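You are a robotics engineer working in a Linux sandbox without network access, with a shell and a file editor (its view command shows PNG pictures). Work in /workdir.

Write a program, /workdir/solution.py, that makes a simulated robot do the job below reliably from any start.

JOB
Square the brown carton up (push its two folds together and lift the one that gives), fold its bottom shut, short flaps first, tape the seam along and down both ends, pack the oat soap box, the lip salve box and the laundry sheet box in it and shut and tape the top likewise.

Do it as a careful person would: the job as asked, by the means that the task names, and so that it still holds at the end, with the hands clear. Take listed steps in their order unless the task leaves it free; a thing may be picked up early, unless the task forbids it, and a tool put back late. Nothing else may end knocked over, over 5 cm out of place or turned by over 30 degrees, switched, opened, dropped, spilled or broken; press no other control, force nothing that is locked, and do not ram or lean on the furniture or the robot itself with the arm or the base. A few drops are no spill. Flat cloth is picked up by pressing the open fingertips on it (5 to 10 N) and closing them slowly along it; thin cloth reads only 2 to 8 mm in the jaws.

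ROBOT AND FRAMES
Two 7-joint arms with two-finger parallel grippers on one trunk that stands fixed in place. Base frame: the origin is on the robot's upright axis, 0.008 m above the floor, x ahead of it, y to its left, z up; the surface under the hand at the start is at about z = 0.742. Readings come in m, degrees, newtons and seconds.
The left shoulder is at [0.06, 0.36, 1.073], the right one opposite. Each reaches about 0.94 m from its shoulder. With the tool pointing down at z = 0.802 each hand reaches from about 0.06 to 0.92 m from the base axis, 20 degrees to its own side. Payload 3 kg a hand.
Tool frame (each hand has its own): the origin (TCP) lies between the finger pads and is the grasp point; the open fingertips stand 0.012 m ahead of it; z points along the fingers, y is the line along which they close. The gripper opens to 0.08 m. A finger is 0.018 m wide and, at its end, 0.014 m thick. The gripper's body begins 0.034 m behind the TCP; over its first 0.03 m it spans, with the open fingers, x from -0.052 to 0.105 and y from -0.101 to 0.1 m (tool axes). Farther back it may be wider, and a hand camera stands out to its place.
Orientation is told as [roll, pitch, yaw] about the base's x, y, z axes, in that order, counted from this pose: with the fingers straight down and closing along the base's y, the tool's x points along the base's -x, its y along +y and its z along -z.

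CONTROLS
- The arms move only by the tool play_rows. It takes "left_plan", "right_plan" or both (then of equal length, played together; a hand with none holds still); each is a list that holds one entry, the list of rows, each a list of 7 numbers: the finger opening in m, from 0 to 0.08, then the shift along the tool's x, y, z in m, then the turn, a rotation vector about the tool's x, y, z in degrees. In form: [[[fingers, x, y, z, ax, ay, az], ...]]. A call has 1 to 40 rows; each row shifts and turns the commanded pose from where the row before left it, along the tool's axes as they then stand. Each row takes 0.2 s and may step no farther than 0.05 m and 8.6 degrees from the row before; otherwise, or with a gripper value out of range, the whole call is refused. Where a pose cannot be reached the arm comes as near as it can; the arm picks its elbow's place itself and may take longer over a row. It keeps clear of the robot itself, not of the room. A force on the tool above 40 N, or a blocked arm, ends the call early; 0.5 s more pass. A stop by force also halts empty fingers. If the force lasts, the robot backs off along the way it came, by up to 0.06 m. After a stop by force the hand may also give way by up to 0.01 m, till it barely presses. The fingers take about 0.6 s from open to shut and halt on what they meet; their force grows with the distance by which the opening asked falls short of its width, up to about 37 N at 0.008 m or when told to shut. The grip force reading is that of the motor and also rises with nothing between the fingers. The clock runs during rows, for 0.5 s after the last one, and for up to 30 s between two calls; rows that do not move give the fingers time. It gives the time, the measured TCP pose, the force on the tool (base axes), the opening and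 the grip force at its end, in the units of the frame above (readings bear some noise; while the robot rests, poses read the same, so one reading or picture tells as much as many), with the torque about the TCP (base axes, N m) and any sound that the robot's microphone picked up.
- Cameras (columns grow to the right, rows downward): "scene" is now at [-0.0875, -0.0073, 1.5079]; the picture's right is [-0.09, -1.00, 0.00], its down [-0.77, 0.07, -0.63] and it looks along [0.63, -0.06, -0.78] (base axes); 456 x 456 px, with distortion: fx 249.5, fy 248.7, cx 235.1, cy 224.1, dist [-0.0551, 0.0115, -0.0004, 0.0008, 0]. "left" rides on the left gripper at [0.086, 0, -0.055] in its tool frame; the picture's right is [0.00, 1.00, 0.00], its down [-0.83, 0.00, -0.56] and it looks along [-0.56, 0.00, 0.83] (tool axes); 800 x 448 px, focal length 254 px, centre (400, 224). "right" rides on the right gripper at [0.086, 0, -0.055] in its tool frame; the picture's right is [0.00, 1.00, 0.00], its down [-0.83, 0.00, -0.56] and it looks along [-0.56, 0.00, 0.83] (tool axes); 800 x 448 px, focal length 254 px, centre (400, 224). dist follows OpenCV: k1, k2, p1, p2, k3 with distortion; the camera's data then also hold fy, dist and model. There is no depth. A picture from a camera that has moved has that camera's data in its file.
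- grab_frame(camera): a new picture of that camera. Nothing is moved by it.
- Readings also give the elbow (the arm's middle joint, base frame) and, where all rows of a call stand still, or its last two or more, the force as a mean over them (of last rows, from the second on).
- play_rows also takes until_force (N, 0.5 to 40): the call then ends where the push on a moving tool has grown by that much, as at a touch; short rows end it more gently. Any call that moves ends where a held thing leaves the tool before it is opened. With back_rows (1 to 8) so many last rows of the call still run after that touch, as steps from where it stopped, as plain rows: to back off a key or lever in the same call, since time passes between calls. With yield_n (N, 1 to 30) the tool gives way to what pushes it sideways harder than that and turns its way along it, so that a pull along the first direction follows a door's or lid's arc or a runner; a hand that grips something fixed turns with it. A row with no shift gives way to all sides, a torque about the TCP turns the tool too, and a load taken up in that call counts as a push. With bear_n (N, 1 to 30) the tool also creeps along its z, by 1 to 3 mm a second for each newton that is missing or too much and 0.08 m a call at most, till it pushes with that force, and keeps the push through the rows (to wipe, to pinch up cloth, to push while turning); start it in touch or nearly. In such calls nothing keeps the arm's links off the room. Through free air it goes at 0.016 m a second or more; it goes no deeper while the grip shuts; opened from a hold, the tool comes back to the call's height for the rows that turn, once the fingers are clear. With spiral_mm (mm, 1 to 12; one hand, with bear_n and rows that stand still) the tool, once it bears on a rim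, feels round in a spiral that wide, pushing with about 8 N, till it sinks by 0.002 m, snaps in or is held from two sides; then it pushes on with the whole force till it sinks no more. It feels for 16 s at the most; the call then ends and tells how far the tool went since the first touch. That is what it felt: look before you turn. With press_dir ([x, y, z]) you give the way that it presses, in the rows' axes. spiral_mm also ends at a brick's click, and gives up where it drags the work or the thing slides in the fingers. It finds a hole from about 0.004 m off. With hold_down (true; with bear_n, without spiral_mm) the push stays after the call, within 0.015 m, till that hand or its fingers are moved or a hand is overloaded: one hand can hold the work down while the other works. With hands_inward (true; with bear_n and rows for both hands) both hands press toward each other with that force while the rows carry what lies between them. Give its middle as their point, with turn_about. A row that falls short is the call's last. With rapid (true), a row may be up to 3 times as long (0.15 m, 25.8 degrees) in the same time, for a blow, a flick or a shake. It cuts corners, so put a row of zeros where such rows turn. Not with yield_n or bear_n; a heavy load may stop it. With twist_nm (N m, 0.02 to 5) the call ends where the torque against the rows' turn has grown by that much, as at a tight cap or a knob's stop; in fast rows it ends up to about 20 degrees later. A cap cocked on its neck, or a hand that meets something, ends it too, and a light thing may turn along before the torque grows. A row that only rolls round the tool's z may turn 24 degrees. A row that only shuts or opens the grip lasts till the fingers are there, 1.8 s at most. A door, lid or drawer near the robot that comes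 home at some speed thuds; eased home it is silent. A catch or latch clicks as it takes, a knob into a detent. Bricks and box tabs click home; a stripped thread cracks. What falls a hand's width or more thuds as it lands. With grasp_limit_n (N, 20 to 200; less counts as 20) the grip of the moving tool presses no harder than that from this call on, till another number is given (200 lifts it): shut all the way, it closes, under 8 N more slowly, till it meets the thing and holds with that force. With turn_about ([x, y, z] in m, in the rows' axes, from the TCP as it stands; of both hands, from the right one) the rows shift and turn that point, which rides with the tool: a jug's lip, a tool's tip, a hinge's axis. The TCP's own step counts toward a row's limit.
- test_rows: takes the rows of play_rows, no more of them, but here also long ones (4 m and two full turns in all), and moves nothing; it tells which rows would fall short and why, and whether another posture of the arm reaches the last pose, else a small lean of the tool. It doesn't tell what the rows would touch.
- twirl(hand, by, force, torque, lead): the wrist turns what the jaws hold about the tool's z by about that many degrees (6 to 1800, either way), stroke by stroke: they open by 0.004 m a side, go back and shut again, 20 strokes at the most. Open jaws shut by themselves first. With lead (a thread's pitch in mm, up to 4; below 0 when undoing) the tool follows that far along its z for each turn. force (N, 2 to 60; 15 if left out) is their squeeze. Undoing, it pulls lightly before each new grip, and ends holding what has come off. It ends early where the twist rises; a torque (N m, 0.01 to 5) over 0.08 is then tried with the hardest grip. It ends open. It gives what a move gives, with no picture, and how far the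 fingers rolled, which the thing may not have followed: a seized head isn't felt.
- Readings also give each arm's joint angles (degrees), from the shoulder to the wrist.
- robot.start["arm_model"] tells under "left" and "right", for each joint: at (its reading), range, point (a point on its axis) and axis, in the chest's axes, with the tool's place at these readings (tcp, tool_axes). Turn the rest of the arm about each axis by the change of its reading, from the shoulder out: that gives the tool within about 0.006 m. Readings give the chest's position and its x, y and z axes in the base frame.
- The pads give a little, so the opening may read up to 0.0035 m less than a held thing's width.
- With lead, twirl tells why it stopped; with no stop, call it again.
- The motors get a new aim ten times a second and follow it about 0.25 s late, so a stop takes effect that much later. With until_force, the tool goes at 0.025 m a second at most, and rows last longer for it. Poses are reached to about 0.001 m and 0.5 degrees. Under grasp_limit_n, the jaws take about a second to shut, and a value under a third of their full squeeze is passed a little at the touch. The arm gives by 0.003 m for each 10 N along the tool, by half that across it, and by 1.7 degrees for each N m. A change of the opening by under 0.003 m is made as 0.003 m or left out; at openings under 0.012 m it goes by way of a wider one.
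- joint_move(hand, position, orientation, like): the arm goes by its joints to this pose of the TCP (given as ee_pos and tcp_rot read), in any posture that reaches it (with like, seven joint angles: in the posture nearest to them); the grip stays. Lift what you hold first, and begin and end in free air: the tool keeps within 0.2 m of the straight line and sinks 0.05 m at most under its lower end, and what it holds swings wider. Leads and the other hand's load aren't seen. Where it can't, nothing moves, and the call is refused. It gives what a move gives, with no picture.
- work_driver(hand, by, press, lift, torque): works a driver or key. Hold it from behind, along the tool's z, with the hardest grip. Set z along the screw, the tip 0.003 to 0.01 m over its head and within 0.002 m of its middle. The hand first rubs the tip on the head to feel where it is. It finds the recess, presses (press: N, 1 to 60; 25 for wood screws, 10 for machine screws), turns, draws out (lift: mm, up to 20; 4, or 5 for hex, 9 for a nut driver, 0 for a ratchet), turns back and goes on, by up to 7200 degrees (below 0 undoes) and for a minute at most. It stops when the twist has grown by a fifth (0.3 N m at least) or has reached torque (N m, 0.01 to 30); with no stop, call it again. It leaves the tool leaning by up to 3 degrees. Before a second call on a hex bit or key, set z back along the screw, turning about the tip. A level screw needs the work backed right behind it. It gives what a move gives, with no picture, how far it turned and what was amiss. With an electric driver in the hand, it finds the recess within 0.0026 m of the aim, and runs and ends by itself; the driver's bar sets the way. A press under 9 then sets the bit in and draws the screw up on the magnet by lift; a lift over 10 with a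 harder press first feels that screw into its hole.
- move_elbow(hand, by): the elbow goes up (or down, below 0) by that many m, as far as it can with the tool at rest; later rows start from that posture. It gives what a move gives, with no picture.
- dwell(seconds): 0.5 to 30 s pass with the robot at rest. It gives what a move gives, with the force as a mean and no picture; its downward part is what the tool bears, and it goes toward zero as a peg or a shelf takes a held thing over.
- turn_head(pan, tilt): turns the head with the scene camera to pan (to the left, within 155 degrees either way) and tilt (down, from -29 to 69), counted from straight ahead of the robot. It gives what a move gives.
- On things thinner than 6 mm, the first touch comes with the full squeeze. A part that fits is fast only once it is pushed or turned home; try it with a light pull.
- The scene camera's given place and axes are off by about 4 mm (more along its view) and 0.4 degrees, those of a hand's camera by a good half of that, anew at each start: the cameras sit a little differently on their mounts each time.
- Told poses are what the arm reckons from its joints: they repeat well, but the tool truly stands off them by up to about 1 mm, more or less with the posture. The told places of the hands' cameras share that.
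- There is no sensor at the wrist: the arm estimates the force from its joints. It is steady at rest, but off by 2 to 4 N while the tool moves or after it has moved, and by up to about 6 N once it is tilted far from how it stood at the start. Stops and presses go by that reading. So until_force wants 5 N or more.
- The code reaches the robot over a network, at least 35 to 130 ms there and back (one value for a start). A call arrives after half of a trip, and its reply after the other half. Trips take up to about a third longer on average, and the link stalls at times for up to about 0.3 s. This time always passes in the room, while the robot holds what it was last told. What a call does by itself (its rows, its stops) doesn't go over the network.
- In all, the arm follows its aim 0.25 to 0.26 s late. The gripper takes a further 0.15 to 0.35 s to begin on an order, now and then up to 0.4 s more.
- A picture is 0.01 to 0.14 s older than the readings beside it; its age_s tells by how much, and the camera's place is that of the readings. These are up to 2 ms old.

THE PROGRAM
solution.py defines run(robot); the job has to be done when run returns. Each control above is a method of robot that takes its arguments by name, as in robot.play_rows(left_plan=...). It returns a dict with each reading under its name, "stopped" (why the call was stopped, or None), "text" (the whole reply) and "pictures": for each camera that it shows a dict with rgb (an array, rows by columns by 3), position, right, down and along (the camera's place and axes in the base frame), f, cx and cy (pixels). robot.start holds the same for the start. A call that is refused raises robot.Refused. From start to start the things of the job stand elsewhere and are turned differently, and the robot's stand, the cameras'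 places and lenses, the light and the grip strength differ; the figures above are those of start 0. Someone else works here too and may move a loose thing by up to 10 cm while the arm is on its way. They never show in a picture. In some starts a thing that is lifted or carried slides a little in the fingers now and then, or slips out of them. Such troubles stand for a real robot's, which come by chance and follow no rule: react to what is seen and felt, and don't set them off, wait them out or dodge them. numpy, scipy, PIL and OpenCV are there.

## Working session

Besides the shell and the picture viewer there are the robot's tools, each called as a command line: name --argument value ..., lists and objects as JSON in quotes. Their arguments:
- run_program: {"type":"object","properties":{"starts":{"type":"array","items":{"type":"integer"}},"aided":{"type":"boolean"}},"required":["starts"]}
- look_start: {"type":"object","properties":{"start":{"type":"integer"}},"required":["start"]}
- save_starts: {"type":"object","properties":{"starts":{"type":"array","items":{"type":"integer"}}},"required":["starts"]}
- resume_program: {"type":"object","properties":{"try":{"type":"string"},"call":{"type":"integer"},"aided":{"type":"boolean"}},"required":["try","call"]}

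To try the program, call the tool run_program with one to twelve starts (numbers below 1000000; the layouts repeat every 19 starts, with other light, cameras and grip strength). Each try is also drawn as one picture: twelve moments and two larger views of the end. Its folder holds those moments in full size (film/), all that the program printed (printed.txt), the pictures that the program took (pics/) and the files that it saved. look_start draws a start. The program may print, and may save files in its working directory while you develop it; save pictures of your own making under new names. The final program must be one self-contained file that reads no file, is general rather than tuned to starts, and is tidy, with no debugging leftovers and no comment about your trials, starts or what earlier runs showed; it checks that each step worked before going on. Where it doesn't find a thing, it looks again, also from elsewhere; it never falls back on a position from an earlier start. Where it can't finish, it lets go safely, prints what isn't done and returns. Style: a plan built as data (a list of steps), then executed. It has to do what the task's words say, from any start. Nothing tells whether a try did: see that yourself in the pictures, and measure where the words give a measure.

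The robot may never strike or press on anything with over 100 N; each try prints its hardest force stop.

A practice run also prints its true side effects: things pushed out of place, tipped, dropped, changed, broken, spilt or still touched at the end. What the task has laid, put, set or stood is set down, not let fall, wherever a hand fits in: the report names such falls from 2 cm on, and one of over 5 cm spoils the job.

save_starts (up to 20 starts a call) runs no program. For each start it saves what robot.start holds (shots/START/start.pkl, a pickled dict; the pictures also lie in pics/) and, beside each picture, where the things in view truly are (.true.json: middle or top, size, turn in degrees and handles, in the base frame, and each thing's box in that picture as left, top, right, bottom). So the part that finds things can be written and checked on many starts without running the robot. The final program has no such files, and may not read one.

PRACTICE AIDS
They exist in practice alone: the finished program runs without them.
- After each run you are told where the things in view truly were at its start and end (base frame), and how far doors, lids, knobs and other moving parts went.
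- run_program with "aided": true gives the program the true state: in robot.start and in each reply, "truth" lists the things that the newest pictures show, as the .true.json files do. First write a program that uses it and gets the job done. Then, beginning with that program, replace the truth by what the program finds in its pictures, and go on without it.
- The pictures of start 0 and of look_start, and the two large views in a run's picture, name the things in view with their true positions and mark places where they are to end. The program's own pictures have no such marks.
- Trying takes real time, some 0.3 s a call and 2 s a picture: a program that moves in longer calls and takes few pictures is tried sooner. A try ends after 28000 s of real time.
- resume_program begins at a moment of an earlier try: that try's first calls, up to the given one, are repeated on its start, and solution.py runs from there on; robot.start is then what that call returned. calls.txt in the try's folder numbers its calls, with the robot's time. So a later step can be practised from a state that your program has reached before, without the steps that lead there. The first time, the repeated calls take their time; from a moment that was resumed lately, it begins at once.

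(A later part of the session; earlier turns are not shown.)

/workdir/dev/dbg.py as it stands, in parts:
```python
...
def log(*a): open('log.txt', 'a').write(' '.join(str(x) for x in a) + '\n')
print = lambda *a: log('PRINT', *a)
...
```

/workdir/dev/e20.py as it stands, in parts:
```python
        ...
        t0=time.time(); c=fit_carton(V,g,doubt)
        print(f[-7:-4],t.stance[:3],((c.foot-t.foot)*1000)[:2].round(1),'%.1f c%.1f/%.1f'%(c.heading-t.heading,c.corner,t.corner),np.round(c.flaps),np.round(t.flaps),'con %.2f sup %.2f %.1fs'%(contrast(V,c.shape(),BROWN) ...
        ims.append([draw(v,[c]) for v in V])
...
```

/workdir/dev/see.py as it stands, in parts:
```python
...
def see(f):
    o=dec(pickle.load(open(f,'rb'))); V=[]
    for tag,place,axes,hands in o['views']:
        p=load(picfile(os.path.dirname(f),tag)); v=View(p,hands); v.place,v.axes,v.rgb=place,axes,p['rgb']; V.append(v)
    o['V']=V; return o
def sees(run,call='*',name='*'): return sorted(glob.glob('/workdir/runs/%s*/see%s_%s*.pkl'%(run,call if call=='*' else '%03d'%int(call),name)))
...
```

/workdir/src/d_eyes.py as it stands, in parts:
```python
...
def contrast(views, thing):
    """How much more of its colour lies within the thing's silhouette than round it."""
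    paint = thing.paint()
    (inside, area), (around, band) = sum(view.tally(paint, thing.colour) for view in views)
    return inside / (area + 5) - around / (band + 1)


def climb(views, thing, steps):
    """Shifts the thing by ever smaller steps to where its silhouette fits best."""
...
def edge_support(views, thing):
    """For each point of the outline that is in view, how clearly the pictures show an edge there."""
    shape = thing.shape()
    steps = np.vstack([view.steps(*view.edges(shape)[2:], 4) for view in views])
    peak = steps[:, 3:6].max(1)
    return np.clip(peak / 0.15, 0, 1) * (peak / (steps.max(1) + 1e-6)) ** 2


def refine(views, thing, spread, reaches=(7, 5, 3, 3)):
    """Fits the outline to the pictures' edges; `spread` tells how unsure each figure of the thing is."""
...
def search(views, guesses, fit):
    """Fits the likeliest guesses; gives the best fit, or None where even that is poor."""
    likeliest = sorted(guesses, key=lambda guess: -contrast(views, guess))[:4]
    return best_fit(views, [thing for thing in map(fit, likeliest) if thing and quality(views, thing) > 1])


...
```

```bash
cd /workdir && sed -n 280,540p src/f_steps.py
```

```text
    def fold_short_flaps(self):
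        """Bends them well past shut, so that they stay level by themselves: else the long ones jam on them."""
        arms, bends = self.arms, np.array([151.0, 151.0])
        for _ in range(3):
            carton = self.carton
            first = np.interp(carton.flaps[:2], [-30, 0, 15, 90], [-30, 0, 0, 70])
            self.approach_carton(short_flap_poses(carton, first, 0.02))
            self.carton = replace(carton, flaps=(88, 88, *carton.flaps[2:]), corner=90)
            arms.move(together([short_flap_poses(carton, angles) for angles in np.linspace(first, bends, 21)]), step=0.008)
            arms.wait(15)
            arms.move(together([short_flap_poses(carton, angles) for angles in np.linspace(bends, 70, 9)]), step=0.01)
            rest = np.array(self.look_at_carton().flaps[:2])
            if rest.min() > 82:
                return
            bends = np.clip(bends + (90 - rest) * 0.8, 130, 160)
        raise Trouble("the short flaps do not stay down")

    def push_long_flaps(self, bend, rest):
        """Pushes them inward to `bend`; gives the angle of the one that springs back farther."""
        arms, carton = self.arms, self.carton
        first = min(carton.flaps[2:]) - 25

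        def path(angles):
            return together([long_flap_poses(carton, angle, np.interp(angle, [-50, 0, 45, 90], [0.06, 0.055, 0.055, 0.045]))
                             for angle in angles])

        self.approach_carton(long_flap_poses(carton, first, 0.1))
        self.carton = replace(carton, flaps=(*carton.flaps[:2], rest, rest))
        arms.move(path(sweep(first, bend, 6)), step=0.008)
        arms.wait(5)
        arms.move(path(sweep(bend, rest - 10, 10)), step=0.01)
        return min(self.look_at_carton().flaps[2:])

    def fold_long_flaps(self):
        if self.push_long_flaps(98, 48) < 30:
            raise Trouble("the long flaps spring open")

    def raise_long_flaps(self):
        if self.push_long_flaps(40, 5) < -20:
            raise Trouble("the long flaps do not stay up")

    def spread_long_flaps(self):
        arms, carton = self.arms, self.carton
        first = max(carton.flaps[2:]) + 10
        self.approach_carton({hand: pose.moved(0.05 * UP) for hand, pose in long_flap_poses(carton, first, 0.056, -1).items()})
        self.carton = replace(carton, flaps=SPREAD)
        arms.move(together([long_flap_poses(carton, angle, 0.056, -1) for angle in sweep(first, -105, 6)]), step=0.008)
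        arms.wait(5)
        arms.move(together([long_flap_poses(carton, angle, 0.056, -1) for angle in sweep(-105, -35, 10)]), step=0.01)
        if max(self.look_at_carton().flaps[2:]) > -45:
            raise Trouble("the long flaps spring back over the opening")

    # -- packing

    def pack(self, name):
        """The boxes go one on the other, since the hand fits into the carton only in its middle."""
        def packed():
            places = [replace(self.boxes[name], foot=self.carton.point(up=up), heading=self.carton.heading) for up in (self.pile, CARD)]
            return name == self.lifted and any(find_box(self.views.values(), place, 0.07) for place in places)

        if not packed():
            if max(self.carton.flaps[2:]) > -45:
                self.spread_long_flaps()
            hand, _ = packing_hand(self.boxes[name], self.carton)
            self.lay_in(hand, self.take_box(hand, name))
            self.look_at_carton()
            if not packed():
                raise Trouble(f"the {name} is not in the carton")
        self.pile += self.boxes.pop(name).size[2]

    def take_box(self, hand, name):
        arms = self.arms

        def grip_pose(box):
            return easiest_grip(arms.model[hand], box, (0, -16, 16))[0]

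        def put_back():
            arms.carry(hand, grip.moved(0.02 * UP), self.table + 0.25)
            self.release_box(hand, grip)

        self.rest(OTHER[hand])
        box = self.boxes[name] = self.hover(name, hand, self.boxes[name], find_box, grip_pose)
        grip = grip_pose(box)
        arms.move({hand: [pose.opened(box.size[1] + 0.016) for pose in (grip.moved(0.03 * UP), grip)]}, step=0.01)
        arms.grip(hand, 0.0, grasp_limit_n=20)
        if not arms.holds(hand, box.size[1]):
            raise Trouble(f"the {name} is not between the fingers")
        self.carrying, self.put_back, self.lifted = (hand,), put_back, name
        return box

    def lay_in(self, hand, box):
        arms, carton = self.arms, self.carton
        goal, _ = easiest_grip(arms.model[hand], replace(box, foot=carton.point(up=self.pile), heading=carton.heading))
        above = goal.moved((0.2 - self.pile) * UP)
        arms.carry(hand, above, self.table + 0.25)
        views = self.eyes.views(*HANDS)
        seen = carton if still_there(views, carton) else find_carton(views, carton, 0.16)
        if not (seen and seen.near(carton)):
            raise Trouble("the carton has been moved")
        arms.move({hand: goal.moved(0.02 * UP)}, step=0.012)
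        self.release_box(hand, goal)
        arms.move({hand: above.opened(arms.aim[hand].opening)}, step=0.02)

    def release_box(self, hand, pose):
        self.arms.move({hand: pose.moved(-0.002 * UP)}, step=0.003, until_force=7)
        self.carrying = ()
        self.arms.grip(hand, self.arms.opening(hand) + 0.018, grasp_limit_n=200)

    # -- taping

    def tape(self):
        self.hold_flaps()
        self.take_gun()
        ripped = self.lay_tape()
        self.put_gun_back()
        self.look_at_carton()
        if not (ripped[0] and ripped[-1] and np.mean(ripped) > 0.8) or taped_share(self.views.values(), self.carton) < 0.8:
            raise Trouble("the tape does not hold all along")

    def hold_flaps(self):
        """The left hand presses the long flaps shut; that may shift the carton."""
        carton = self.carton
        self.approach_carton({"left": straddle_pose(carton, -0.08)})
        self.arms.move({"left": straddle_pose(carton, 0.010)}, step=0.006)
        shut = replace(carton, flaps=SHUT)
        self.carton = find_carton(self.eyes.views(*HANDS), shut, 0.05) or self.look_at_carton(("right",), flaps=SHUT)
        self.forms = [replace(self.carton, flaps=carton.flaps)]

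    def take_gun(self):
        arms = self.arms
        self.gun = self.hover("tape gun", "right", self.gun, find_gun, gun_grip_pose)
        self.gun_home = self.gun_home or self.gun
        grip = gun_grip_pose(self.gun)
        arms.move({"right": [grip.moved(0.04 * UP).opened(0.06), grip.opened(0.06)]}, step=0.01)
        arms.grip("right", 0.0)
        if not arms.holds("right", HANDLE_WIDTH):
            raise Trouble("the tape gun is not between the fingers")
        self.carrying, self.put_back = ("right",), self.put_gun_back
        arms.shift({"right": 0.1 * UP}, step=0.02)

    def press_tape(self, stations, normal, depth, at_ease):
        """Rolls along one face, pressing harder where no tape is heard to come off the roll; tells where it was."""
        arms, carton, (out, up) = self.arms, self.carton, normal
        enough, ripped = 11 if up else 8, []
        for along, height, pitch in stations:
            while True:
                rise = ROLLER_RADIUS - depth
                arms.move({"right": roller_pose(carton, along + out * rise, height + up * rise, pitch)}, step=0.005)
                push = (arms.force("right") - at_ease) @ (out * carton.right + up * UP)
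                if arms.heard("rip") or push > enough or depth > 0.018:
                    break
                depth += 0.0015
            depth -= 0.0003 * max(0.0, push - enough - 2)
            ripped.append(arms.heard("rip"))
        return ripped

    def lay_tape(self):
        """Up the far end, along the seam and down the near end, where tipping the gun cuts the tape."""
        arms, carton = self.arms, self.carton
        seam = [(along, 0, np.interp(along, [-END, 0.04], [45, 80])) for along in np.linspace(0.1, -0.109, 12)]
        arms.carry("right", roller_pose(carton, END + 0.03, -TAB, 80), carton.foot[2] + carton.lid + 0.21)
        arms.move({"right": roller_pose(carton, END + 0.02, -TAB, 80)})
        at_ease = arms.force("right")
        ripped = self.press_tape([(END, -down, 80) for down in (TAB, 0.031, 0.012)], (1, 0), 0.005, at_ease)
        arms.move({"right": [roller_pose(carton, END + 0.01 * cos(angle), 0.01 * sin(angle), 80) for angle in sweep(0, 90, 30)]}, step=0.005)
        ripped += self.press_tape(seam[:3], (0, 1), 0.005, at_ease)
        self.change_hold()
        ripped += self.press_tape(seam[3:], (0, 1), 0.005, at_ease)
        arms.move({"left": steady_pose(carton, 0.010, PAD_LEAN)}, angle=4)
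        arms.move({"right": [roller_pose(carton, -END - out, height, pitch) for out, height, pitch in
                             ((0.010, 0.008, 40), (0.018, 0.002, 32), (0.019, -0.01, 23))]}, step=0.005)
        ripped += self.press_tape([(-END, -down, 23) for down in (0.01, 0.03, TAB)], (-1, 0), 0.002, arms.force("right"))
        for pitch in range(42, 64, 4):
            arms.move({"right": roller_pose(carton, -END - 0.01, -TAB, pitch)}, step=0.01)
            if arms.heard("snap"):
                break
        arms.shift({"right": -0.05 * carton.right}, step=0.01)
        arms.shift({"right": -0.06 * carton.ahead}, step=0.02)
        return ripped

    def change_hold(self):
        """Takes the left hand off the seam, round to the side."""
        arms, carton = self.arms, self.carton
        arms.move({"left": straddle_pose(carton, -0.04)}, step=0.01)
        arms.shift({"left": 0.16 * carton.ahead})
        arms.carry("left", steady_pose(carton, -0.04, 28).moved(0.1 * carton.ahead), 0)
        arms.move({"left": [steady_pose(carton, -0.02, 28), steady_pose(carton, 0.008, 28)]}, step=0.01)

    def put_gun_back(self):
        arms, carton = self.arms, self.carton
        grip = gun_grip_pose(self.gun_home)
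        height = carton.foot[2] + carton.lid + 0.23
        arms.move({"right": raised("right", arms.aim["right"], height)}, step=0.02)
        arms.shift({"left": 0.05 * UP}, step=0.01)
        arms.shift({"left": 0.12 * carton.ahead})
        self.rest("left")
        if not arms.holds("right", HANDLE_WIDTH):
            raise Trouble("the tape gun has slipped out of the fingers")
        arms.carry("right", grip.moved(0.05 * UP), height)
        arms.move({"right": grip}, step=0.004, until_force=12)
        arms.grip("right", 0.06)
        self.carrying, self.gun, self.gun_home = (), self.gun_home, None


# ---------------------------------------------------------------- the plan

class Step(NamedTuple):
    name: str
    action: Callable
    chore: Callable = None  # the carton is first slid to a place that suits it


PLAN = [Step("find the flat carton", Job.find_work),
        Step("feel how high the table is", Job.feel_table),
        Step("find the table's edge, the tape gun and the boxes", Job.find_neighbours),
        Step("push the carton's folds together and lift one", Job.open_up),
        Step("square the carton up", Job.square_up),
        Step("stand the carton bottom up", Job.stand_up),
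        Step("fold the bottom's short flaps", Job.fold_short_flaps, folding_short),
        Step("fold the bottom's long flaps", Job.fold_long_flaps, folding_long),
        Step("tape the bottom's seam along and down both ends", Job.tape, taping),
        Step("turn the carton over", Job.turn_over, rolling),
        *[Step(f"pack the {name}", partial(Job.pack, name=name), packing) for name in BOXES],
        Step("fold the top's short flaps", Job.fold_short_flaps, folding_short),
        Step("fold the top's long flaps", Job.fold_long_flaps, folding_long),
        Step("tape the top's seam along and down both ends", Job.tape, taping),
        Step("take the hands away", Job.rest)]
ATTEMPTS = 4


def run(robot):
    job = Job(robot)
    for index, step in enumerate(PLAN):
        for attempt in range(ATTEMPTS):
            try:
                if attempt:
                    job.recover()
                if step.chore:
                    job.place_for(step.chore)
                step.action(job)
                break
            except (Trouble, robot.Refused) as trouble:
                print(f"Could not {step.name}: {trouble}")
        else:
            with suppress(Trouble):
                job.let_go()
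            print("Not done:", "; ".join(left.name for left in PLAN[index:]))
            return
```

```bash
cd /workdir && cat mk.py; cat dev/see.py; cat ed.py; cat sm.py; cat lg.sh; ls; ls dev; nproc
```

```text
import sys,pickle,base64,glob
# mk.py mode [first last [run]]
mode=sys.argv[1]; first=int(sys.argv[2]) if len(sys.argv)>2 else 0; last=int(sys.argv[3]) if len(sys.argv)>3 else 99
R=lambda f:open('/workdir/'+f).read()
st='';call=0
if first:
    d=glob.glob('/workdir/runs/%s*'%sys.argv[4])[0]; b=open(d+'/state%02d.pkl'%first,'rb').read(); st=base64.b64encode(b).decode(); call=pickle.loads(b)['call']; print('resume',d.split('/')[-1],call)
import os
call=int(os.environ.get('CALL',call))
head='\nRETRY,FIRST,LAST,CALL0,STATE=%s,%d,%d,%d,%r\n'%(os.environ.get('RETRY','0'),first,last,call,st)
if mode=='truth': s=R('src/a_base.py')+R('src/b_arms.py')+R('src/c_things.py')+R('dev/truth_eyes.py')+R('src/f_steps.py')+head+R('dev/dbg.py')+R('dev/run_truth.py')
else:
    s=''.join(open(f).read() for f in sorted(glob.glob('/workdir/src/*.py')))
    if mode=='dev': s+=head+R('dev/dbg.py')+(R(os.environ['X']) if 'X' in os.environ else '')+R('dev/run_dev.py')
open('/workdir/solution.py','w').write(s); compile(s,'solution.py','exec')
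for f in ('off2','tr','draw'): exec(open('/workdir/dev/%s.py'%f).read())
from vis import load
import os,re
def dec(v):
    if isinstance(v, tuple) and len(v) and isinstance(v[0], str):
        if v[0] == '@': return globals()[v[1]](**dec(v[2]))
        if v[0] == '%':
            return min([c for _,c in BOXES.values()],key=lambda c:abs(np.mean(c.hue)-np.mean(v[1][0])))
    if isinstance(v, dict): return {k: dec(x) for k, x in v.items()}
    return v
def picfile(d,tag):
    P=sorted(glob.glob(d+'/pics/*.png'),key=lambda p:int(os.path.basename(p).split('_')[0])); C=[int(l.split()[0]) for l in open(d+'/calls.txt') if 'grab_frame' in l]
    if os.path.basename(d)<'046':
        L={int(l.split()[0]) for l in open(d+'/log.txt') if re.match(r' \d+ t',l)}; k=min(L)-1
        for n in range(min(L),tag+1): k+=n in L or k+1 in C
        tag=k if tag>min(L) else tag
    return dict(zip(C[::-1],P[::-1]))[tag]
def see(f):
    o=dec(pickle.load(open(f,'rb'))); V=[]
    for tag,place,axes,hands in o['views']:
        p=load(picfile(os.path.dirname(f),tag)); v=View(p,hands); v.place,v.axes,v.rgb=place,axes,p['rgb']; V.append(v)
    o['V']=V; return o
def sees(run,call='*',name='*'): return sorted(glob.glob('/workdir/runs/%s*/see%s_%s*.pkl'%(run,call if call=='*' else '%03d'%int(call),name)))
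def refind(o): return globals()['find_'+o['name']](o['V'],o['guess'],*o['args'])
if __name__=='__main__' and os.path.basename(sys.argv[0])=='see.py':
    ims=[]; crop=os.environ.get('FULL') is None
    for a in sys.argv[1:]:
        o=see(sees(*a.split(':'))[0]); ims+=[draw(v,[t for t in (o['true'] or o['guess'],o['found']) if t],400 if crop else 330,crop) for v in o['V']]
    sheet(ims,min(len(ims),4 if crop else 2))
def sub(f,a,b,n=1):
    f='/workdir/'+f; s=open(f).read(); assert s.count(a)>=1,('missing',a[:60]); assert n==0 or s.count(a)==n,('count',s.count(a),a[:60]); open(f,'w').write(s.replace(a,b))
def between(f,a,b,new):
    f='/workdir/'+f; s=open(f).read(); i=s.index(a); j=s.index(b,i+1) if b else len(s); open(f,'w').write(s[:i]+new+s[j:])
import sys,glob,re
for a in sys.argv[1:]:
  for d in sorted(glob.glob('/workdir/runs/%s*'%a)):
    out=[]; st='?'
    try: L=open(d+'/log.txt').read().split('\n')
    except FileNotFoundError: print('==',d[14:],open(d+'/printed.txt').read()[:700]); continue
    for l in L:
        if l.startswith('STEP'): st=l.split()[1]
        elif l.startswith('   SEE'):
            w=l.split(); m=re.search(r'err (\S+)/(\S+)(?: c(\S+) f(\S+))?',l); tag='s%s#%s %s%s'%(st,w[1],w[2],'0' if w[3]=='r0' else '')
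            if 'NONE' in l:
                if st!='2' and all('NONE' in x for x in L if x.startswith('   SEE %s %s'%(w[1],w[2]))) and tag+' NONE' not in out: out.append(tag+' NONE')
            elif m and l==max((x for x in L if x.startswith('   SEE %s %s'%(w[1],w[2])) and 'NONE' not in x),key=lambda x:x==l if w[2]=='box' else sum(map(float,x.split(' q')[-1].split(',')))):
                e=max(abs(float(x)) for x in m[1].split(',')[:2]); f=max(abs(float(x)) for x in (m[4] or '0').split(','))
                if e>4 or abs(float(m[2]))>(4 if w[2]=='box' else 1.5) or (w[3]!='r0' and (f>6 or abs(float(m[3] or 0))>4)): out.append(tag+' '+m[0][4:])
        elif l.startswith('   CHOSE'):
            m=re.search(r'm(-?\d+)#\d+ (\d+)s',l)
            if int(m[1])<11 or int(m[2])>15: out.append('s%s chose %s'%(st,m[0]))
        elif l.startswith('   table') and st=='2':
            m=re.search(r'table (\S+) .* true (\S+)',l)
            if m and abs(float(m[1])-float(m[2]))>0.0015: out.append(l.strip())
        elif re.match(r' \d+ t',l):
            F=[float(x) for f in re.findall(r'F (\S+)',l) for x in f.split(',')]; x=re.sub(r'.*q [-0-9,]*| \d+ t\d+','',l).strip(); x=re.sub(r'heard: (rip|snap|, )*$','',x)
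            if 'as was asked' in x: x=''
            if x or (F and max(map(abs,F))>27): out.append('s%s#%s F%.0f %s'%(st,l.split()[0],max(map(abs,F),default=0),x.replace("hand out of reach, approached as far as the arm can","short").replace("the force on the tool passed its limit at","")[:75]))
        elif l.startswith(('TROUBLE','END','CRASH','NOTE','PRINT Not')): out.append(l[:20 if l.startswith("PRINT") else 130])
    print("==",d[14:]," | ".join(out[:14]+out[14:][-1:]))
    if any(l.startswith('CRASH') for l in L): print('\n'.join(l[:120] for l in L[-7:] if l.strip(' ~^')))
#!/bin/bash
# lg.sh run first last
D=$(ls -d runs/${1}* | tail -1); [ -d runs/$1 ] && D=runs/$1
awk -v a=${2:-0} -v b=${3:-9999} '/^ [0-9]/{c=$1} /^   SEE/{c=$2} c>=a&&c<=b' $D/log.txt | { [ -n "$Q" ] && cat || sed 's/ q [-0-9,]*//g'; } | sed 's/the force on the tool//; s/heard: //; s/^ *//' | cut -c1-200
dev
ed.py
last.sh
lg.sh
m.png
m_r.png
m_scene.png
mk.py
mont.py
pic.sh
pics
runs
shots
show.py
sm.py
sm.sh
solution.py
src
src_042
src_046
start0
two.sh
cal.py
common.py
crop.py
db.pkl
dbg.py
draw.py
e1.py
e10.py
e11.py
e12.py
e13.py
e14.py
e15.py
e16.py
e17.py
e18.py
e19.py
e2.py
e20.py
e21.py
e22.py
e23.py
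e24.py
e25.py
e26.py
e27.py
e28.py
e29.py
e3.py
e30.py
e31.py
e32.py
e33.py
e34.py
e35.py
e36.py
e4.py
e5.py
e6.py
e7.py
e8.py
e9.py
gap.py
kin.py
lay.py
lib0.py
mock.py
off.py
off2.py
old_steps.py
reach.pkl
run_dev.py
run_truth.py
see.py
st.py
tab.py
top.py
tr.py
truth_eyes.py
tweak.py
vis.py
x1.py
x2.py
x3.py
x4.py
2
```

```bash
cd /workdir && cat dev/dbg.py; cat dev/run_dev.py; cat dev/x4.py; cat dev/off2.py dev/tr.py dev/draw.py
```

```text
# ======================================================= development harness
import pickle, base64, traceback, time as _time
np.set_printoptions(precision=4, suppress=True, linewidth=200)
T = {}; CALL = [CALL0]; JOB = [None]; LASTPIC = {}
def log(*a): open('log.txt', 'a').write(' '.join(str(x) for x in a) + '\n')
print = lambda *a: log('PRINT', *a)
def fm(v, k=1): return ','.join('%.0f' % (x * k) for x in v)
def show(c):
    s = '(%s) %.1f' % (fm(c.foot, 1000), c.heading)
    return s + (' %s c%.1f f%s' % (c.stance[:3], c.corner, fm(c.flaps)) if isinstance(c, Carton) else '')
def zt(): return T.get('toiletries tray', T.get('red tape gun'))['foot_top_z'][0]
def true_gun():
    g = T['red tape gun']; p = np.array(g['handles'][0]) + 0.056 * level(g['yaw']); p[2] = zt(); return Gun(p, g['yaw'])
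def true_box(n):
    g = T[n]; p = np.array(g['centre']); p[2] = g['foot_top_z'][0]; return Box(p, g['yaw'], *BOXES[n])
def true_carton(guess):
    N = lambda n: T.get('brown carton ' + n); f = np.array(T['brown carton']['centre']); b = np.array(N('back wall')['centre']); l = np.array(N('left wall')['centre'])
    th = N('left wall')['now']; u = unit((np.array(N('back wall')['pivot']) - np.array(N('left wall')['pivot'])) * [1, 1, 0])
    if T['brown carton']['tilt'] < 45:
        f[2] = zt(); return Carton(f, azimuth(u) + 90, 'lying', th)
    M = (f + b) / 2; st = 'inverted' if M[2] - zt() > 0.09 else 'upright'; mz = M[2]; M[2] = zt()
    c = Carton(M, wrap(azimuth(u) + 90, guess.heading, 180), st); w = unit(b - f); w = w * np.sign(w @ c.ahead)
    fl = list(guess.flaps)
    for n, t in T.items():
        if n.endswith('flap') and t['pivot'][2] > mz and t['_call'] > CALL[0] - 3:
            d = np.array(t['pivot']) - M; fl[int(np.argmax([-d @ c.right, d @ c.right, -d @ c.ahead, d @ c.ahead]))] = t['now']
    return replace(c, corner=90 - abs(th - 90) * np.sign(w @ c.right), flaps=tuple(fl))
def dump_view(guess, true, **kw):
    pickle.dump(dict(guess=guess.__dict__, true=true.__dict__, pics=dict(LASTPIC), T=T, reading={k: v for k, v in JOB[0].arms.reading.items() if k not in ('pictures', 'truth')}, **kw), open('view%03d.pkl' % CALL[0], 'wb'))
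def note(o):
    tr = o.get('truth')
    if tr:
        for t in (tr.get('things', []) if isinstance(tr, dict) else tr): T[t['name']] = dict(t, _call=CALL[0])
class Spy:
    def __init__(s, robot):
        s.r = robot; s.start = dict(robot.start); s.Refused = robot.Refused; note(s.start)
        if STATE: s.start.setdefault('arm_model', STATE['arm_model'])
    def __getattr__(s, name):
        def call(**kw):
            CALL[0] += 1
            try: o = getattr(s.r, name)(**kw)
            except s.Refused as e: CALL[0] -= 1; log('NOTE refused', CALL[0], name, kw.get('hand', ''), str(e)[:200]); raise
            if name == 'grab_frame': note(o); LASTPIC[kw['camera']] = CALL[0]
            elif 'left_ee_pos' in o:
                hs = [h for h in HANDS if h + '_plan' in kw or kw.get('hand') == h or np.abs(o[h + '_wrist_force']).max() > 6]
                extra = [l[:150] for l in o['text'].split('\n') if not l.startswith(('time', 'left_', 'right_', 'chest', 'head', 'stops so', 'left joints', 'right joints'))]
                log(' %d t%.0f' % (CALL[0], o['time']), *['| %s %s F %s w%.1f q %s' % (h[0], fm(o[h + '_ee_pos'], 1000), fm(o[h + '_wrist_force']), o[h + '_width'] * 1000, fm(o[h + '_joint angles'])) for h in hs], *extra)
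            return o
        return call
def enc(v):
    if isinstance(v, Thing): return ('@', type(v).__name__, {k: ('%', tuple(x)) if isinstance(x, Colour) else x for k, x in v.__dict__.items()})
    if isinstance(v, dict): return {k: enc(x) for k, x in v.items()}
    if type(v).__name__ == 'Room': return ('#', v.__dict__)
    return v
def dec(v):
    if isinstance(v, tuple) and len(v) and isinstance(v[0], str):
        if v[0] == '@': return globals()[v[1]](**dec(v[2]))
        if v[0] == '%': return Colour(*v[1])
        if v[0] == '#': r = Room.__new__(Room); r.__dict__.update(v[1]); return r
    if isinstance(v, dict): return {k: dec(x) for k, x in v.items()}
    return v
STATE = pickle.loads(base64.b64decode(STATE)) if STATE else None
def err(a, t, per=360):
    if a is None: return 'NONE'
    s = '%s/%.1f' % (fm(a.foot - t.foot, 1000), wrap(a.heading - t.heading, 0, per))
    return s + (' c%.0f f%s' % (a.corner - t.corner, fm(np.subtract(a.flaps, t.flaps))) if isinstance(a, Carton) else '')
def spied(name, find):
    def call(views, thing, *a):
        t0 = _time.time(); found = find(views, thing, *a); t = None
        try: t = {'carton': lambda: true_carton(thing), 'gun': true_gun, 'box': lambda: true_box(next(n for n in BOXES if BOXES[n][1] == thing.colour))}[name]()
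        except Exception: pass
        if name == 'carton' and T.get('brown carton', {}).get('_call', -9) < CALL[0] - 2: t = None
        q = 'q%.2f,%.2f' % (contrast(views, found), edge_support(views, found).mean()) if found else ''
        log('   SEE', CALL[0], name, 'r%s' % (a[:1] or '?'), *(('true', show(t), 'err', err(found, t, 180 if name == 'box' else 360)) if t else (show(found) if found else 'NONE',)), q)
        pickle.dump(dict(name=name, guess=enc(thing), true=t and enc(t), found=found and enc(found), args=a, views=[(v.tag, v.place, v.axes, v.hands) for v in views]), open('see%03d_%s%d.pkl' % (CALL[0], name, len(SEES)), 'wb')); SEES.append(1)
        return found
    return call
SEES = []
find_carton, find_gun, find_box = spied('carton', find_carton), spied('gun', find_gun), spied('box', find_box)
_st = still_there
still_there = lambda views, carton: spied('carton', lambda v, c, r: c if _st(v, c) else None)(views, carton, 0)
_vi = View.__init__
def _view_init(s, picture, hands): _vi(s, picture, hands); s.tag = CALL[0]; s.hands = hands
View.__init__ = _view_init
_ts = taped_share
def taped_share(views, carton):
    r = _ts(views, carton); log('%s taped %.2f' % ('NOTE' if r < 1 else '  ', r)); return r
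_pt = Job.press_tape
def _press(s, *a):
    r = _pt(s, *a); log('  ' if all(r) else 'NOTE', 'pressed', fm(r)); return r
Job.press_tape = _press
_choose = choose
def choose(options, margins, favour=0):
    t0 = _time.time(); o = _choose(options, margins, favour)
    if len(options) > 100:
        v = list(margins(o)); log('   CHOSE', show(o) if isinstance(o, Thing) else [show(x) if isinstance(x, Thing) else round(float(x), 2) for x in o], 'm%.0f#%d %.0fs' % (min(v), np.argmin(v), _time.time() - t0))
    return o
_run = run; _Job = Job; _PLAN = list(PLAN)
def run(robot):
    global Job
    if STATE: T.update(STATE['T'])
    robot = Spy(robot); job = JOB[0] = _Job(robot); Job = lambda r: job
    if STATE:
        job.__dict__.update(dec(STATE['job'])); job.eyes.offsets = STATE['offsets']
    def wrapped(i, step):
        def call(job):
            if i not in BEGUN:
                BEGUN.add(i); pickle.dump(dict(call=CALL[0], T=T, offsets=job.eyes.offsets, arm_model=robot.start['arm_model'], job=enc({k: v for k, v in job.__dict__.items() if k not in ('arms', 'eyes', 'views', 'forms', 'put_back')})), open('state%02d.pkl' % i, 'wb'))
            if i > LAST: raise StopIteration
            log('STEP', i, step.name, 'call', CALL[0], 't%.0f' % job.arms.reading['time'])
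            try:
                if step.chore: job.place_for(step.chore)
                step.action(job)
            except (Trouble, robot.Refused) as e:
                log('TROUBLE', i, '#%d' % CALL[0], *[f.name for f in traceback.extract_tb(e.__traceback__)[1:] if f.name not in ('move', 'call')], str(e)[:150])
                for c in ('scene', 'left', 'right'): robot.grab_frame(camera=c)
                if not RETRY: raise StopIteration
                raise
            if i == 2: log('   table %.4f edge %s' % (job.table, show(job.edge)), 'true %.4f' % zt() if 'toiletries tray' in T else '')
        return Step(step.name, call)
    BEGUN = set(); PLAN[:] = [wrapped(i, s) for i, s in enumerate(_PLAN) if i >= FIRST]
    try: _run(robot); log('END t%.0f' % job.arms.reading['time'])
    except StopIteration: log('STOPPED')
    except Exception: log('CRASH', traceback.format_exc()[-900:])
_tt = _Job.touch_table
def _touch(s, hand):
    r = _tt(s, hand); log('%s touch %s %.1f' % ('NOTE' if abs(r[2]) > 0.002 else '  ', hand, 1000 * r[2])); return r
_Job.touch_table = _touch
def _x(self):
    arms = self.arms; carton = self.carton = Carton(np.array([0.660, 0.008, self.table]), 80.2, 'inverted', 90, SHUT)
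    arms.aim['right'] = roller_pose(carton, -0.109, 0.006, 46); arms.aim['left'] = steady_pose(carton, 0.01, PAD_LEAN)
    P = 22
    arms.move({"right": [roller_pose(carton, -END - out, height, pitch) for out, height, pitch in ((0.010, 0.008, 40), (0.018, 0.002, 32), (0.019, -0.01, P))]}, step=0.005)
    self.press_tape([(-END, -0.01, P), (-END, -0.03, P), (-END, -TAB, P)], (-1, 0), 0.002, arms.force("right"))
    for pitch in range(P + 4, 64, 4):
        arms.move({"right": roller_pose(carton, -END - 0.01, -TAB, pitch)}, step=0.01)
        if arms.heard("snap"):
            log('snap at', pitch); break
    arms.shift({"right": -0.05 * carton.right}, step=0.01); arms.shift({"right": -0.1 * carton.ahead}); arms.robot.grab_frame(camera='scene')
PLAN[8] = Step('x', _x)
import pickle,sys,time,glob
sys.path.insert(0,'/workdir/dev')
for f in sorted(glob.glob('/workdir/src/[a-e]*.py')): exec(compile(open(f).read(),f,'exec'))
S0=pickle.load(open('/workdir/shots/0/start.pkl','rb'))
K={h:Kinematics(S0['arm_model'][h],np.array(S0['chest position'])) for h in HANDS}
np.set_printoptions(precision=3,suppress=True,linewidth=200)
import json
def truth(k):
    T={}
    for c in ('left','right','scene'):
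        for t in json.load(open(f'/workdir/shots/{k}/pics/000_{c}.true.json'))['things']: T[t['name']]=t
    return T
def things(k):
    T=truth(k); zt=next(T[n]['foot_top_z'][0] for n in ('toiletries tray','brown carton','red tape gun') if n in T); o={'zt':zt}
    if 'brown carton' in T: g=T['brown carton']; o['carton']=Carton(np.array([*g['centre'][:2],zt]),g['yaw']+90,'lying',2.0)
    else:
        l,b=np.array(T['brown carton left wall']['centre']),np.array(T['brown carton back wall']['centre']); u=unit((b-l)*[1,1,0]); o['carton']=Carton(np.array([*(l+0.0353*u)[:2],zt]),azimuth(u)+90,'lying',2.0)
    if 'red tape gun' in T: g=T['red tape gun']; p=np.array(g['handles'][0])+0.056*level(g['yaw']); p[2]=zt; o['gun']=Gun(p,g['yaw'])
    for n in BOXES:
        if n in T: g=T[n]; o[n]=Box(np.array([*g['centre'][:2],g['foot_top_z'][0]]),g['yaw'],*BOXES[n])
    return o
def shot(k): return pickle.load(open(f'/workdir/shots/{k}/start.pkl','rb'))
def pose_of(r,h): return Pose(np.array(r[h+'_ee_pos']),Rotation.from_euler('xyz',r[h+'_tcp_rot'],degrees=True).as_matrix()@FINGERS_DOWN,r[h+'_width'])
def views_of(r,pics):
    hands=np.vstack([hand_shape(pose_of(r,h)) for h in HANDS]); V={c:View(p,hands) for c,p in pics.items()}
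    for c in V: V[c].rgb=pics[c]['rgb']
    return V
def draw(v,ths,size=400,crop=True,cols=((0,255,0),(255,0,255),(0,255,255))):
    im=v.rgb[:,:,::-1].copy(); im[v.clear==0]=im[v.clear==0]*0.7+np.array([60,0,0])
    H,W=im.shape[:2]
    if crop:
        p=np.clip(v.project(CORNERS@ths[0].shape()).reshape(-1,2),0,[W,H]); c=(p.min(0)+p.max(0))/2; r=max((p.max(0)-p.min(0)).max()*0.62,20); s=size/2/r; o=c-r; out=(size,size)
    else: s=size/H; o=np.zeros(2); out=(int(W*s),size)
    im=cv2.warpAffine(im,np.array([[s,0,-o[0]*s],[0,s,-o[1]*s]]),out,flags=cv2.INTER_CUBIC)
    for t,col in zip(ths,cols):
        for q in v.edges(t.shape())[2]: cv2.circle(im,tuple(((q-o)*s*16).astype(int)),16,col,-1,cv2.LINE_AA,4)
    return im
def sheet(ims,n,f='m.png'):
    h=max(i.shape[0] for i in ims); w=max(i.shape[1] for i in ims); ims=[cv2.copyMakeBorder(i,0,h-i.shape[0],0,w-i.shape[1],0) for i in ims]
    ims+=[ims[0]*0]*(-len(ims)%n); cv2.imwrite(f,np.vstack([np.hstack(ims[i:i+n]) for i in range(0,len(ims),n)]))
```

```bash
cd /workdir && python3 sm.py 049; cat dev/mock.py; cat dev/crop.py
```

```text
== 049_start51 s0#5 carton 5,-1,-5/0.0 c0 f0,0,0,0 | s1#10 carton0 5,-1,-5/0.0 c0 f0,0,0,0 | s8 chose m9#8 2s | s8#131 F9 heard: thud stopped in row 5 (right hand): the held thing left the tool; th | TROUBLE 8 #131 tape take_gun shift stopped in row 5 (right hand): the held thing left the tool; the commanded pose is now the meas | s8 chose m10#5 9s | s8#157 gun NONE | s8#160 gun NONE | s8#162 gun NONE | s8#165 gun NONE | TROUBLE 8 #165 tape take_gun hover look the tape gun is not to be seen | s8 chose m9#6 9s | s8#189 gun NONE | s8#192 gun NONE | END t441
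== 049_start53 s4#47 carton0 NONE | s8#130 carton -22,-3,0/0.2 c2 f0,0,2,1 | s8#133 gun NONE | s8#139 gun NONE | s8#145 gun NONE | s8#151 gun NONE | s8#157 gun NONE | TROUBLE 8 #160 tape take_gun hover the tape gun does not stay in its place | s8#165 F1 right short: row 3 (row 3: the arm is stretched; short by 0.011 m and 0.0 d | s8#181 carton -31,-4,0/-0.2 c-3 f0,0,1,0 | s8#184 gun NONE | s8#190 gun NONE | s8#196 gun NONE | s8#202 gun NONE | END t573
== 049_start54 s3 chose m2#6 5s | s3 chose m2#2 3s | s8 chose m7#9 2s | s8#125 carton NONE | NOTE taped 0.08 | s10 chose m9#6 3s | s10#231 carton -1,1,1/-0.1 c0 f0,-0,-14,1 | s13#351 F4 stopped in row 10 (left hand):  51 N (the readings are from after the stop) | TROUBLE 13 #351 fold_short_flaps stopped in row 10 (left hand): the force on the tool passed its limit at 51 N (the readings are f | s13#384 F2 stopped in row 10 (left hand):  47 N (the readings are from after the stop) | TROUBLE 13 #384 fold_short_flaps stopped in row 10 (left hand): the force on the tool passed its limit at 47 N (the readings are f | s13#397 carton 1,-2,1/-0.3 c0 f-2,79,2,1 | s13#405 F3 stopped in row 13 (left hand):  46 N (the readings are from after the stop) | TROUBLE 13 #405 fold_short_flaps stopped in row 13 (left hand): the force on the tool passed its limit at 46 N (the readings are f | END t888
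== 049_start55 s8 chose m8#9 5s | s9#194 carton0 NONE | NOTE taped 0.08 | END t800
== 049_start66 s8 chose m9#9 4s | NOTE taped 0.00 | s13#364 F14 stopped in row 10 (left hand):  46 N (the readings are from after the stop) | TROUBLE 13 #364 fold_short_flaps stopped in row 10 (left hand): the force on the tool passed its limit at 46 N (the readings are f | s13#370 F1 heard: thud | s13#377 carton 2,-2,0/-0.6 c-1 f84,85,2,1 | s13#385 F6 stopped in row 5 (left hand):  44 N (the readings are from after the stop); | TROUBLE 13 #385 fold_short_flaps stopped in row 5 (left hand): the force on the tool passed its limit at 44 N (the readings are fr | s13#406 F2 stopped in row 10 (left hand):  59 N (the readings are from after the stop) | TROUBLE 13 #406 fold_short_flaps stopped in row 10 (left hand): the force on the tool passed its limit at 59 N (the readings are f | s13#419 carton 1,-1,0/-0.4 c-0 f-2,83,1,1 | s13#427 F5 stopped in row 12 (left hand):  46 N (the readings are from after the stop) | TROUBLE 13 #427 fold_short_flaps stopped in row 12 (left hand): the force on the tool passed its limit at 46 N (the readings are f | PRINT Not done: fold | END t830
# offline smoke test of solution.py: ideal world, no pictures.  mock.py layouts...
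import os,sys,pickle,shutil
import numpy as np
os.chdir('/workdir'); G=globals()
exec(''.join(open('dev/%s.py'%f).read().split('if __name__')[0]+'\n' for f in ('off2','tr','draw','top')),G)
for k in map(int,sys.argv[1:]):
    M={'__name__':'m'}; import types; sys.modules['m']=types.ModuleType('m'); exec(compile(open('/workdir/solution.py').read(),'solution.py','exec'),M)
    o=G['layout'](k); S=G['S0']; H=M['HANDS']; R=M['Rotation']; K=G['K']; rep=M['replace']
    conv=lambda t:M[type(t).__name__](**t.__dict__)
    class Robot:
        class Refused(Exception): pass
        def __init__(s): s.start=S; s.o=dict(S,text='heard: rip, snap',stopped=None); s.n=0; s.low=[]
        def pose(s,h): return G['Pose'](np.array(s.o[h+'_ee_pos']),R.from_euler('xyz',s.o[h+'_tcp_rot'],degrees=True).as_matrix()@M['FINGERS_DOWN'],s.o[h+'_width'])
        def put(s,h,p,q): s.o.update({h+'_ee_pos':p.place,h+'_tcp_rot':R.from_matrix(p.axes@M['FINGERS_DOWN']).as_euler('xyz',degrees=True),h+'_width':p.opening,h+'_joint angles':np.degrees(q)})
        def play_rows(s,**kw):
            s.n+=1; s.o['stopped']=None
            for h in H:
                if h+'_plan' not in kw: continue
                P=[s.pose(h)]
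                for r in kw[h+'_plan'][0]:
                    assert 0<=r[0]<=0.08 and np.linalg.norm(r[1:4])<=0.05 and np.linalg.norm(r[4:])<=8.6,r
                    P.append(G['Pose'](P[-1].place+P[-1].axes@r[1:4],P[-1].axes@M['turn'](r[4:],1),r[0]))
                    if 'until_force' in kw and P[-1].place[2]<o['carton'].foot[2]+(0.025 if kw['until_force']==8 else 0.014): s.o['stopped']='as was asked'; break
                q,m=K[h].follow(P[::4]+P[-1:],s.o[h+'_joint angles']); s.put(h,P[-1],q[-1]); n=len(P)
                if m<-1: s.low.append('%s:%s%d'%([f.f_code.co_name for f,_ in __import__('traceback').walk_stack(sys._getframe()) if isinstance(f.f_locals.get('self'),JOB)][0],h[0],m))
            s.o['time']+=0.2*n+0.5; return dict(s.o)
        def joint_move(s,hand,position,orientation,like):
            s.o.update({hand+'_ee_pos':position,hand+'_tcp_rot':orientation,hand+'_joint angles':like}); s.o['time']+=2.5; return dict(s.o,stopped=None)
        def dwell(s,seconds): s.o['time']+=seconds; return dict(s.o)
        def grab_frame(s,camera): return dict(s.o)
    JOB=M.get('_Job',M['Job']); turned=[0]
    def fc(v,c,reach,height=0): return conv(o['carton']) if height else c
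    def fb(v,b,reach): return rep(b,**{a:getattr(next(o[n] for n in M['BOXES'] if o[n].size==b.size),a) for a in ('foot','heading')}) if reach==0.35 else b
    def ts(v,c):
        if sys._getframe(1).f_code.co_name!='bottom_up': return 1
        turned[0]+=1; return turned[0]<2
    M.update(find_carton=fc,still_there=lambda v,c:True,find_gun=lambda v,g,r:conv(o['gun']),find_box=fb,taped_share=ts,find_table_edge=lambda v,c:conv(o['edge']),best_fit=lambda v,f:f[-1])
    M['Eyes'].views=lambda s,*c:[None]*len(c); M['Arms'].holds=lambda s,h,w:True
    shutil.rmtree('/tmp/mock%d'%k,ignore_errors=True); os.makedirs('/tmp/mock%d'%k); os.chdir('/tmp/mock%d'%k)
    r=Robot(); M['run'](r); print(k,'t%.0f'%r.o['time'],*r.low,*([l[:150] for l in open('log.txt').read().split('\n')[-4:] if not l.startswith((' ','STEP')) or 'File' in l] if os.path.exists('log.txt') else []),flush=True); os.chdir('/workdir')
# crop.py run:call:x,y,z:half ... -> m.png ; crop round a 3D point (mm), half size in mm
exec(open('dev/see.py').read())
ims=[]
for a in sys.argv[1:]:
    r,c,p,h=a.split(':'); d=glob.glob('runs/%s*'%r)[0]; P=load(picfile(d,int(c))); v=View(P,np.zeros((0,4,3))); p=np.array(eval(p))/1000
    u=v.project(p); s=v.focal[0]*float(h)/1000/v.depth(p)
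    M=np.array([[200/s,0,200-u[0]*200/s],[0,200/s,200-u[1]*200/s]]); ims.append(cv2.warpAffine(P['rgb'][...,::-1],M,(400,400),flags=cv2.INTER_CUBIC))
n=min(4,len(ims)); ims+=[0*ims[0]]*(-len(ims)%n); cv2.imwrite('m.png',np.vstack([np.hstack(ims[i:i+n]) for i in range(0,len(ims),n)]))
```

```bash
cd /workdir && grep -l "left the tool" runs/*/log.txt; for f in $(grep -l "left the tool" runs/04*/log.txt); do echo $f; grep -B3 "left the tool" $f | cut -c1-220 | head -8; done; Q=1 ./lg.sh 049_start51 126 135
```

```text
runs/046_start45/log.txt
runs/049_start51/log.txt
runs/046_start45/log.txt
 128 t289 | l 583,-142,944 F 0,3,12 w68.9 q 52,33,-6,95,-27,41,-104 | r 677,-610,780 F 0,3,1 w60.1 q -22,44,0,99,-1,37,-25
 129 t291 | l 583,-142,944 F 0,4,13 w68.9 q 52,33,-6,95,-27,41,-104 | r 677,-610,780 F 1,3,1 w22.0 q -22,44,0,99,-0,37,-25
 130 t293 | l 583,-142,944 F -1,4,13 w68.9 q 52,33,-6,95,-27,41,-104 | r 677,-610,880 F 1,2,-5 w22.0 q -22,34,0,100,-0,47,-25
 131 t296 | l 583,-142,949 F -2,2,7 w70.0 q 52,32,-6,95,-27,41,-104 | r 699,-494,1142 F 1,0,-0 w0.0 q -20,24,4,74,17,91,-5 heard: thud stopped in row 12 (right hand): the held thing left the tool; the commanded pose is n
TROUBLE 8 #131 tape lay_tape carry stopped in row 12 (right hand): the held thing left the tool; the commanded pose is now the measured one
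PRINT Could not tape the bottom's seam along and down both ends: stopped in row 12 (right hand): the held thing left the tool; the commanded pose is now the measured one
runs/049_start51/log.txt
   SEE 128 gun r0.16 true (598,-679,751) -14.0 err 2,1,1/0.4 q0.91,0.96
 129 t264 | l 537,-242,944 F 0,-0,13 w69.3 q 71,44,-21,80,-11,48,-107 | r 600,-678,780 F 1,1,0 w60.0 q -29,39,-1,109,1,32,-18
 130 t266 | l 537,-242,944 F 0,0,13 w69.3 q 71,44,-21,80,-11,48,-107 | r 599,-677,781 F 2,-0,0 w22.0 q -29,39,-1,109,1,32,-18
 131 t268 | l 537,-243,949 F -0,1,9 w70.3 q 71,44,-21,80,-11,48,-107 | r 600,-678,881 F -1,0,-0 w0.0 q -29,27,-2,110,1,42,-18 heard: thud stopped in row 5 (right hand): the held thing left the tool; the commanded pose is
TROUBLE 8 #131 tape take_gun shift stopped in row 5 (right hand): the held thing left the tool; the commanded pose is now the measured one
PRINT Could not tape the bottom's seam along and down both ends: stopped in row 5 (right hand): the held thing left the tool; the commanded pose is now the measured one
126 t260 | l 538,-243,944 F -1,1,13 w69.3 q 71,44,-21,80,-11,48,-107 | r 601,-680,1082 F 1,1,-1 w80.0 q -30,14,-1,99,0,68,-16
127 t261 | l 537,-242,944 F 0,-1,13 w69.3 q 71,44,-21,80,-11,48,-107 | r 602,-679,880 F -1,1,-2 w80.0 q -29,28,-2,110,1,43,-17
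SEE 128 gun r0.16 true (598,-679,751) -14.0 err 2,1,1/0.4 q0.91,0.96
129 t264 | l 537,-242,944 F 0,-0,13 w69.3 q 71,44,-21,80,-11,48,-107 | r 600,-678,780 F 1,1,0 w60.0 q -29,39,-1,109,1,32,-18
130 t266 | l 537,-242,944 F 0,0,13 w69.3 q 71,44,-21,80,-11,48,-107 | r 599,-677,781 F 2,-0,0 w22.0 q -29,39,-1,109,1,32,-18
131 t268 | l 537,-243,949 F -0,1,9 w70.3 q 71,44,-21,80,-11,48,-107 | r 600,-678,881 F -1,0,-0 w0.0 q -29,27,-2,110,1,42,-18 thud stopped in row 5 (right hand): the held thing left the tool; the comma
TROUBLE 8 #131 tape take_gun shift stopped in row 5 (right hand): the held thing left the tool; the commanded pose is now the measured one
PRINT Could not tape the bottom's seam along and down both ends: stopped in row 5 (right hand): the held thing left the tool; the commanded pose is now the measured one
135 t270 | l 538,-244,959 F -0,0,2 w80.0 q 71,43,-21,79,-11,50,-107 | r 600,-678,881 F -1,0,-0 w15.0 q -29,27,-2,110,1,42,-18
```

```bash
cd /workdir && cat > dev/e37.py <<'E'
exec(open('dev/see.py').read())
for f in sees('049_start53','*','gun')[:6]:
    o=see(f); V=o['V']; g=o['true']
    r=refine(V, climb(V, o['guess'], [0.008, 0.008, 0, 5]), [0.01, 0.01, 0, 4])
    print(f[-22:],o['args'],o['found'] is not None,'contrast %.2f'%contrast(V,r),'sup %.2f'%edge_support(V,r).mean(),(r.foot-g.foot)*1000,r.heading-g.heading)
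# all gun sightings: contrast and support
import re
C=[]
for l in glob.glob('runs/04*/log.txt'):
    for x in open(l):
        m=re.search(r'SEE \d+ gun (r\S+) .*err (\S+) q(\S+),(\S+)',x)
        if m: C.append((float(m[3]),float(m[4]),m[1],m[2],l[5:16]))
for c in sorted(C)[:14]: print(c)
print(len(C), sorted(c[1] for c in C)[:10])
E
OMP_NUM_THREADS=1 python3 dev/e37.py
```

```text
tart53/see012_gun2.pkl (0.5,) False contrast 0.06 sup 0.19 [-183.926   -0.577    0.486] -5.386041868152969
tart53/see015_gun3.pkl (0.5,) True contrast 0.18 sup 0.18 [-165.604  -18.072    0.486] -2.3715283219800884
art53/see133_gun29.pkl (0.16,) False contrast 0.57 sup 0.95 [ 0.427 -0.338  0.486] 0.5202793628300908
art53/see136_gun30.pkl (0.45,) True contrast 0.78 sup 0.93 [1.673 0.921 0.486] 0.3170465205288542
art53/see139_gun31.pkl (0.16,) False contrast 0.56 sup 0.96 [ 0.837 -0.664  0.486] 0.46659102780856987
art53/see142_gun32.pkl (0.45,) True contrast 0.80 sup 0.95 [2.084 0.979 0.486] 0.5406873763541036
(0.62, 0.95, 'r0.16', '0,1,0/0.4', '046_start48')
(0.62, 0.96, 'r0.16', '0,1,0/0.1', '046_start48')
(0.63, 0.94, 'r0.16', '0,0,0/0.1', '046_start48')
(0.68, 0.96, 'r0.5', '-1,-1,1/0.3', '045_start41')
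(0.68, 0.98, 'r0.16', '1,1,1/0.0', '046_start44')
(0.69, 0.95, 'r0.5', '4,1,1/0.2', '043_start3/')
(0.69, 0.97, 'r0.5', '3,1,1/0.5', '046_start44')
(0.69, 0.98, 'r0.16', '2,1,1/0.6', '046_start44')
(0.75, 0.95, 'r0.16', '1,1,-0/0.7', '046_start45')
(0.75, 0.96, 'r0.5', '3,1,1/0.2', '042_start3/')
(0.76, 0.96, 'r0.5', '1,1,0/0.1', '048_start66')
(0.77, 0.93, 'r0.45', '2,1,0/0.3', '049_start53')
(0.77, 0.93, 'r0.5', '2,1,-0/0.0', '046_start45')
(0.77, 0.94, 'r0.45', '1,1,0/0.7', '049_start53')
99 [0.88, 0.88, 0.89, 0.89, 0.9, 0.91, 0.91, 0.91, 0.91, 0.92]
```

```bash
cd /workdir && ls runs/046_start45 | grep -v "^see\|^state"; cat runs/046_start45/printed.txt | head; ls runs | tail -40; python3 sm.py 046_start45; grep "gun" runs/046_start45/log.txt | cut -c1-150 | head -20
```

```text
calls.txt
film
film.png
log.txt
pics
printed.txt
solution.py
037_start2
038_start13
039_start13
040_start2
041_start2
042_start11
042_start13
042_start3
042_start5
043_start11
043_start13
043_start3
043_start5
044_start11
044_start13
044_start3
044_start5
045_start38
045_start39
045_start40
045_start41
045_start42
045_start43
046_start44
046_start45
046_start46
046_start47
046_start48
046_start49
047_start48
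048_start51
048_start53
048_start54
048_start55
048_start66
049_start51
049_start53
049_start54
049_start55
049_start66
== 046_start45 s5 chose m10#5 12s | s6 chose m9#3 4s | s8#131 F7 heard: thud stopped in row 12 (right hand): the held thing left the tool; t | TROUBLE 8 #131 tape lay_tape carry stopped in row 12 (right hand): the held thing left the tool; the commanded pose is now the mea | s8#160 gun NONE | NOTE taped 0.00 | s10 chose m10#12 13s | NOTE refused 323 joint_move right it found no way there; nothing moved | NOTE refused 324 joint_move left it found no way there; nothing moved | s14#325 F2 left short: row 5 (row 5: the arm would meet the other arm; short by 0.007  | TROUBLE 14 #325 fold_short_flaps approach_carton travel travel swing carry the left hand could not reach its pose | NOTE refused 337 joint_move left it found no way there; nothing moved | s14#338 F2 left short: row 2 (row 2: the arm would meet the other arm; short by 0.007  | TROUBLE 14 #338 fold_short_flaps approach_carton travel travel swing carry the left hand could not reach its pose | END t745
STEP 2 find the table's edge, the tape gun and the boxes call 11 t16
   SEE 11 gun r0.5 true (677,-610,751) 3.0 err 2,1,-0/0.0 q0.77,0.93
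   SEE 127 gun r0.16 true (677,-610,751) 3.0 err 1,1,-0/0.7 q0.75,0.95
   SEE 160 gun r0.16 true (762,-538,751) 25.0 err NONE 
   SEE 163 gun r0.45 true (762,-538,751) 25.0 err 1,2,-0/-0.0 q0.84,0.97
   SEE 166 gun r0.16 true (762,-538,751) 25.0 err 1,1,-0/0.3 q0.89,0.98
```

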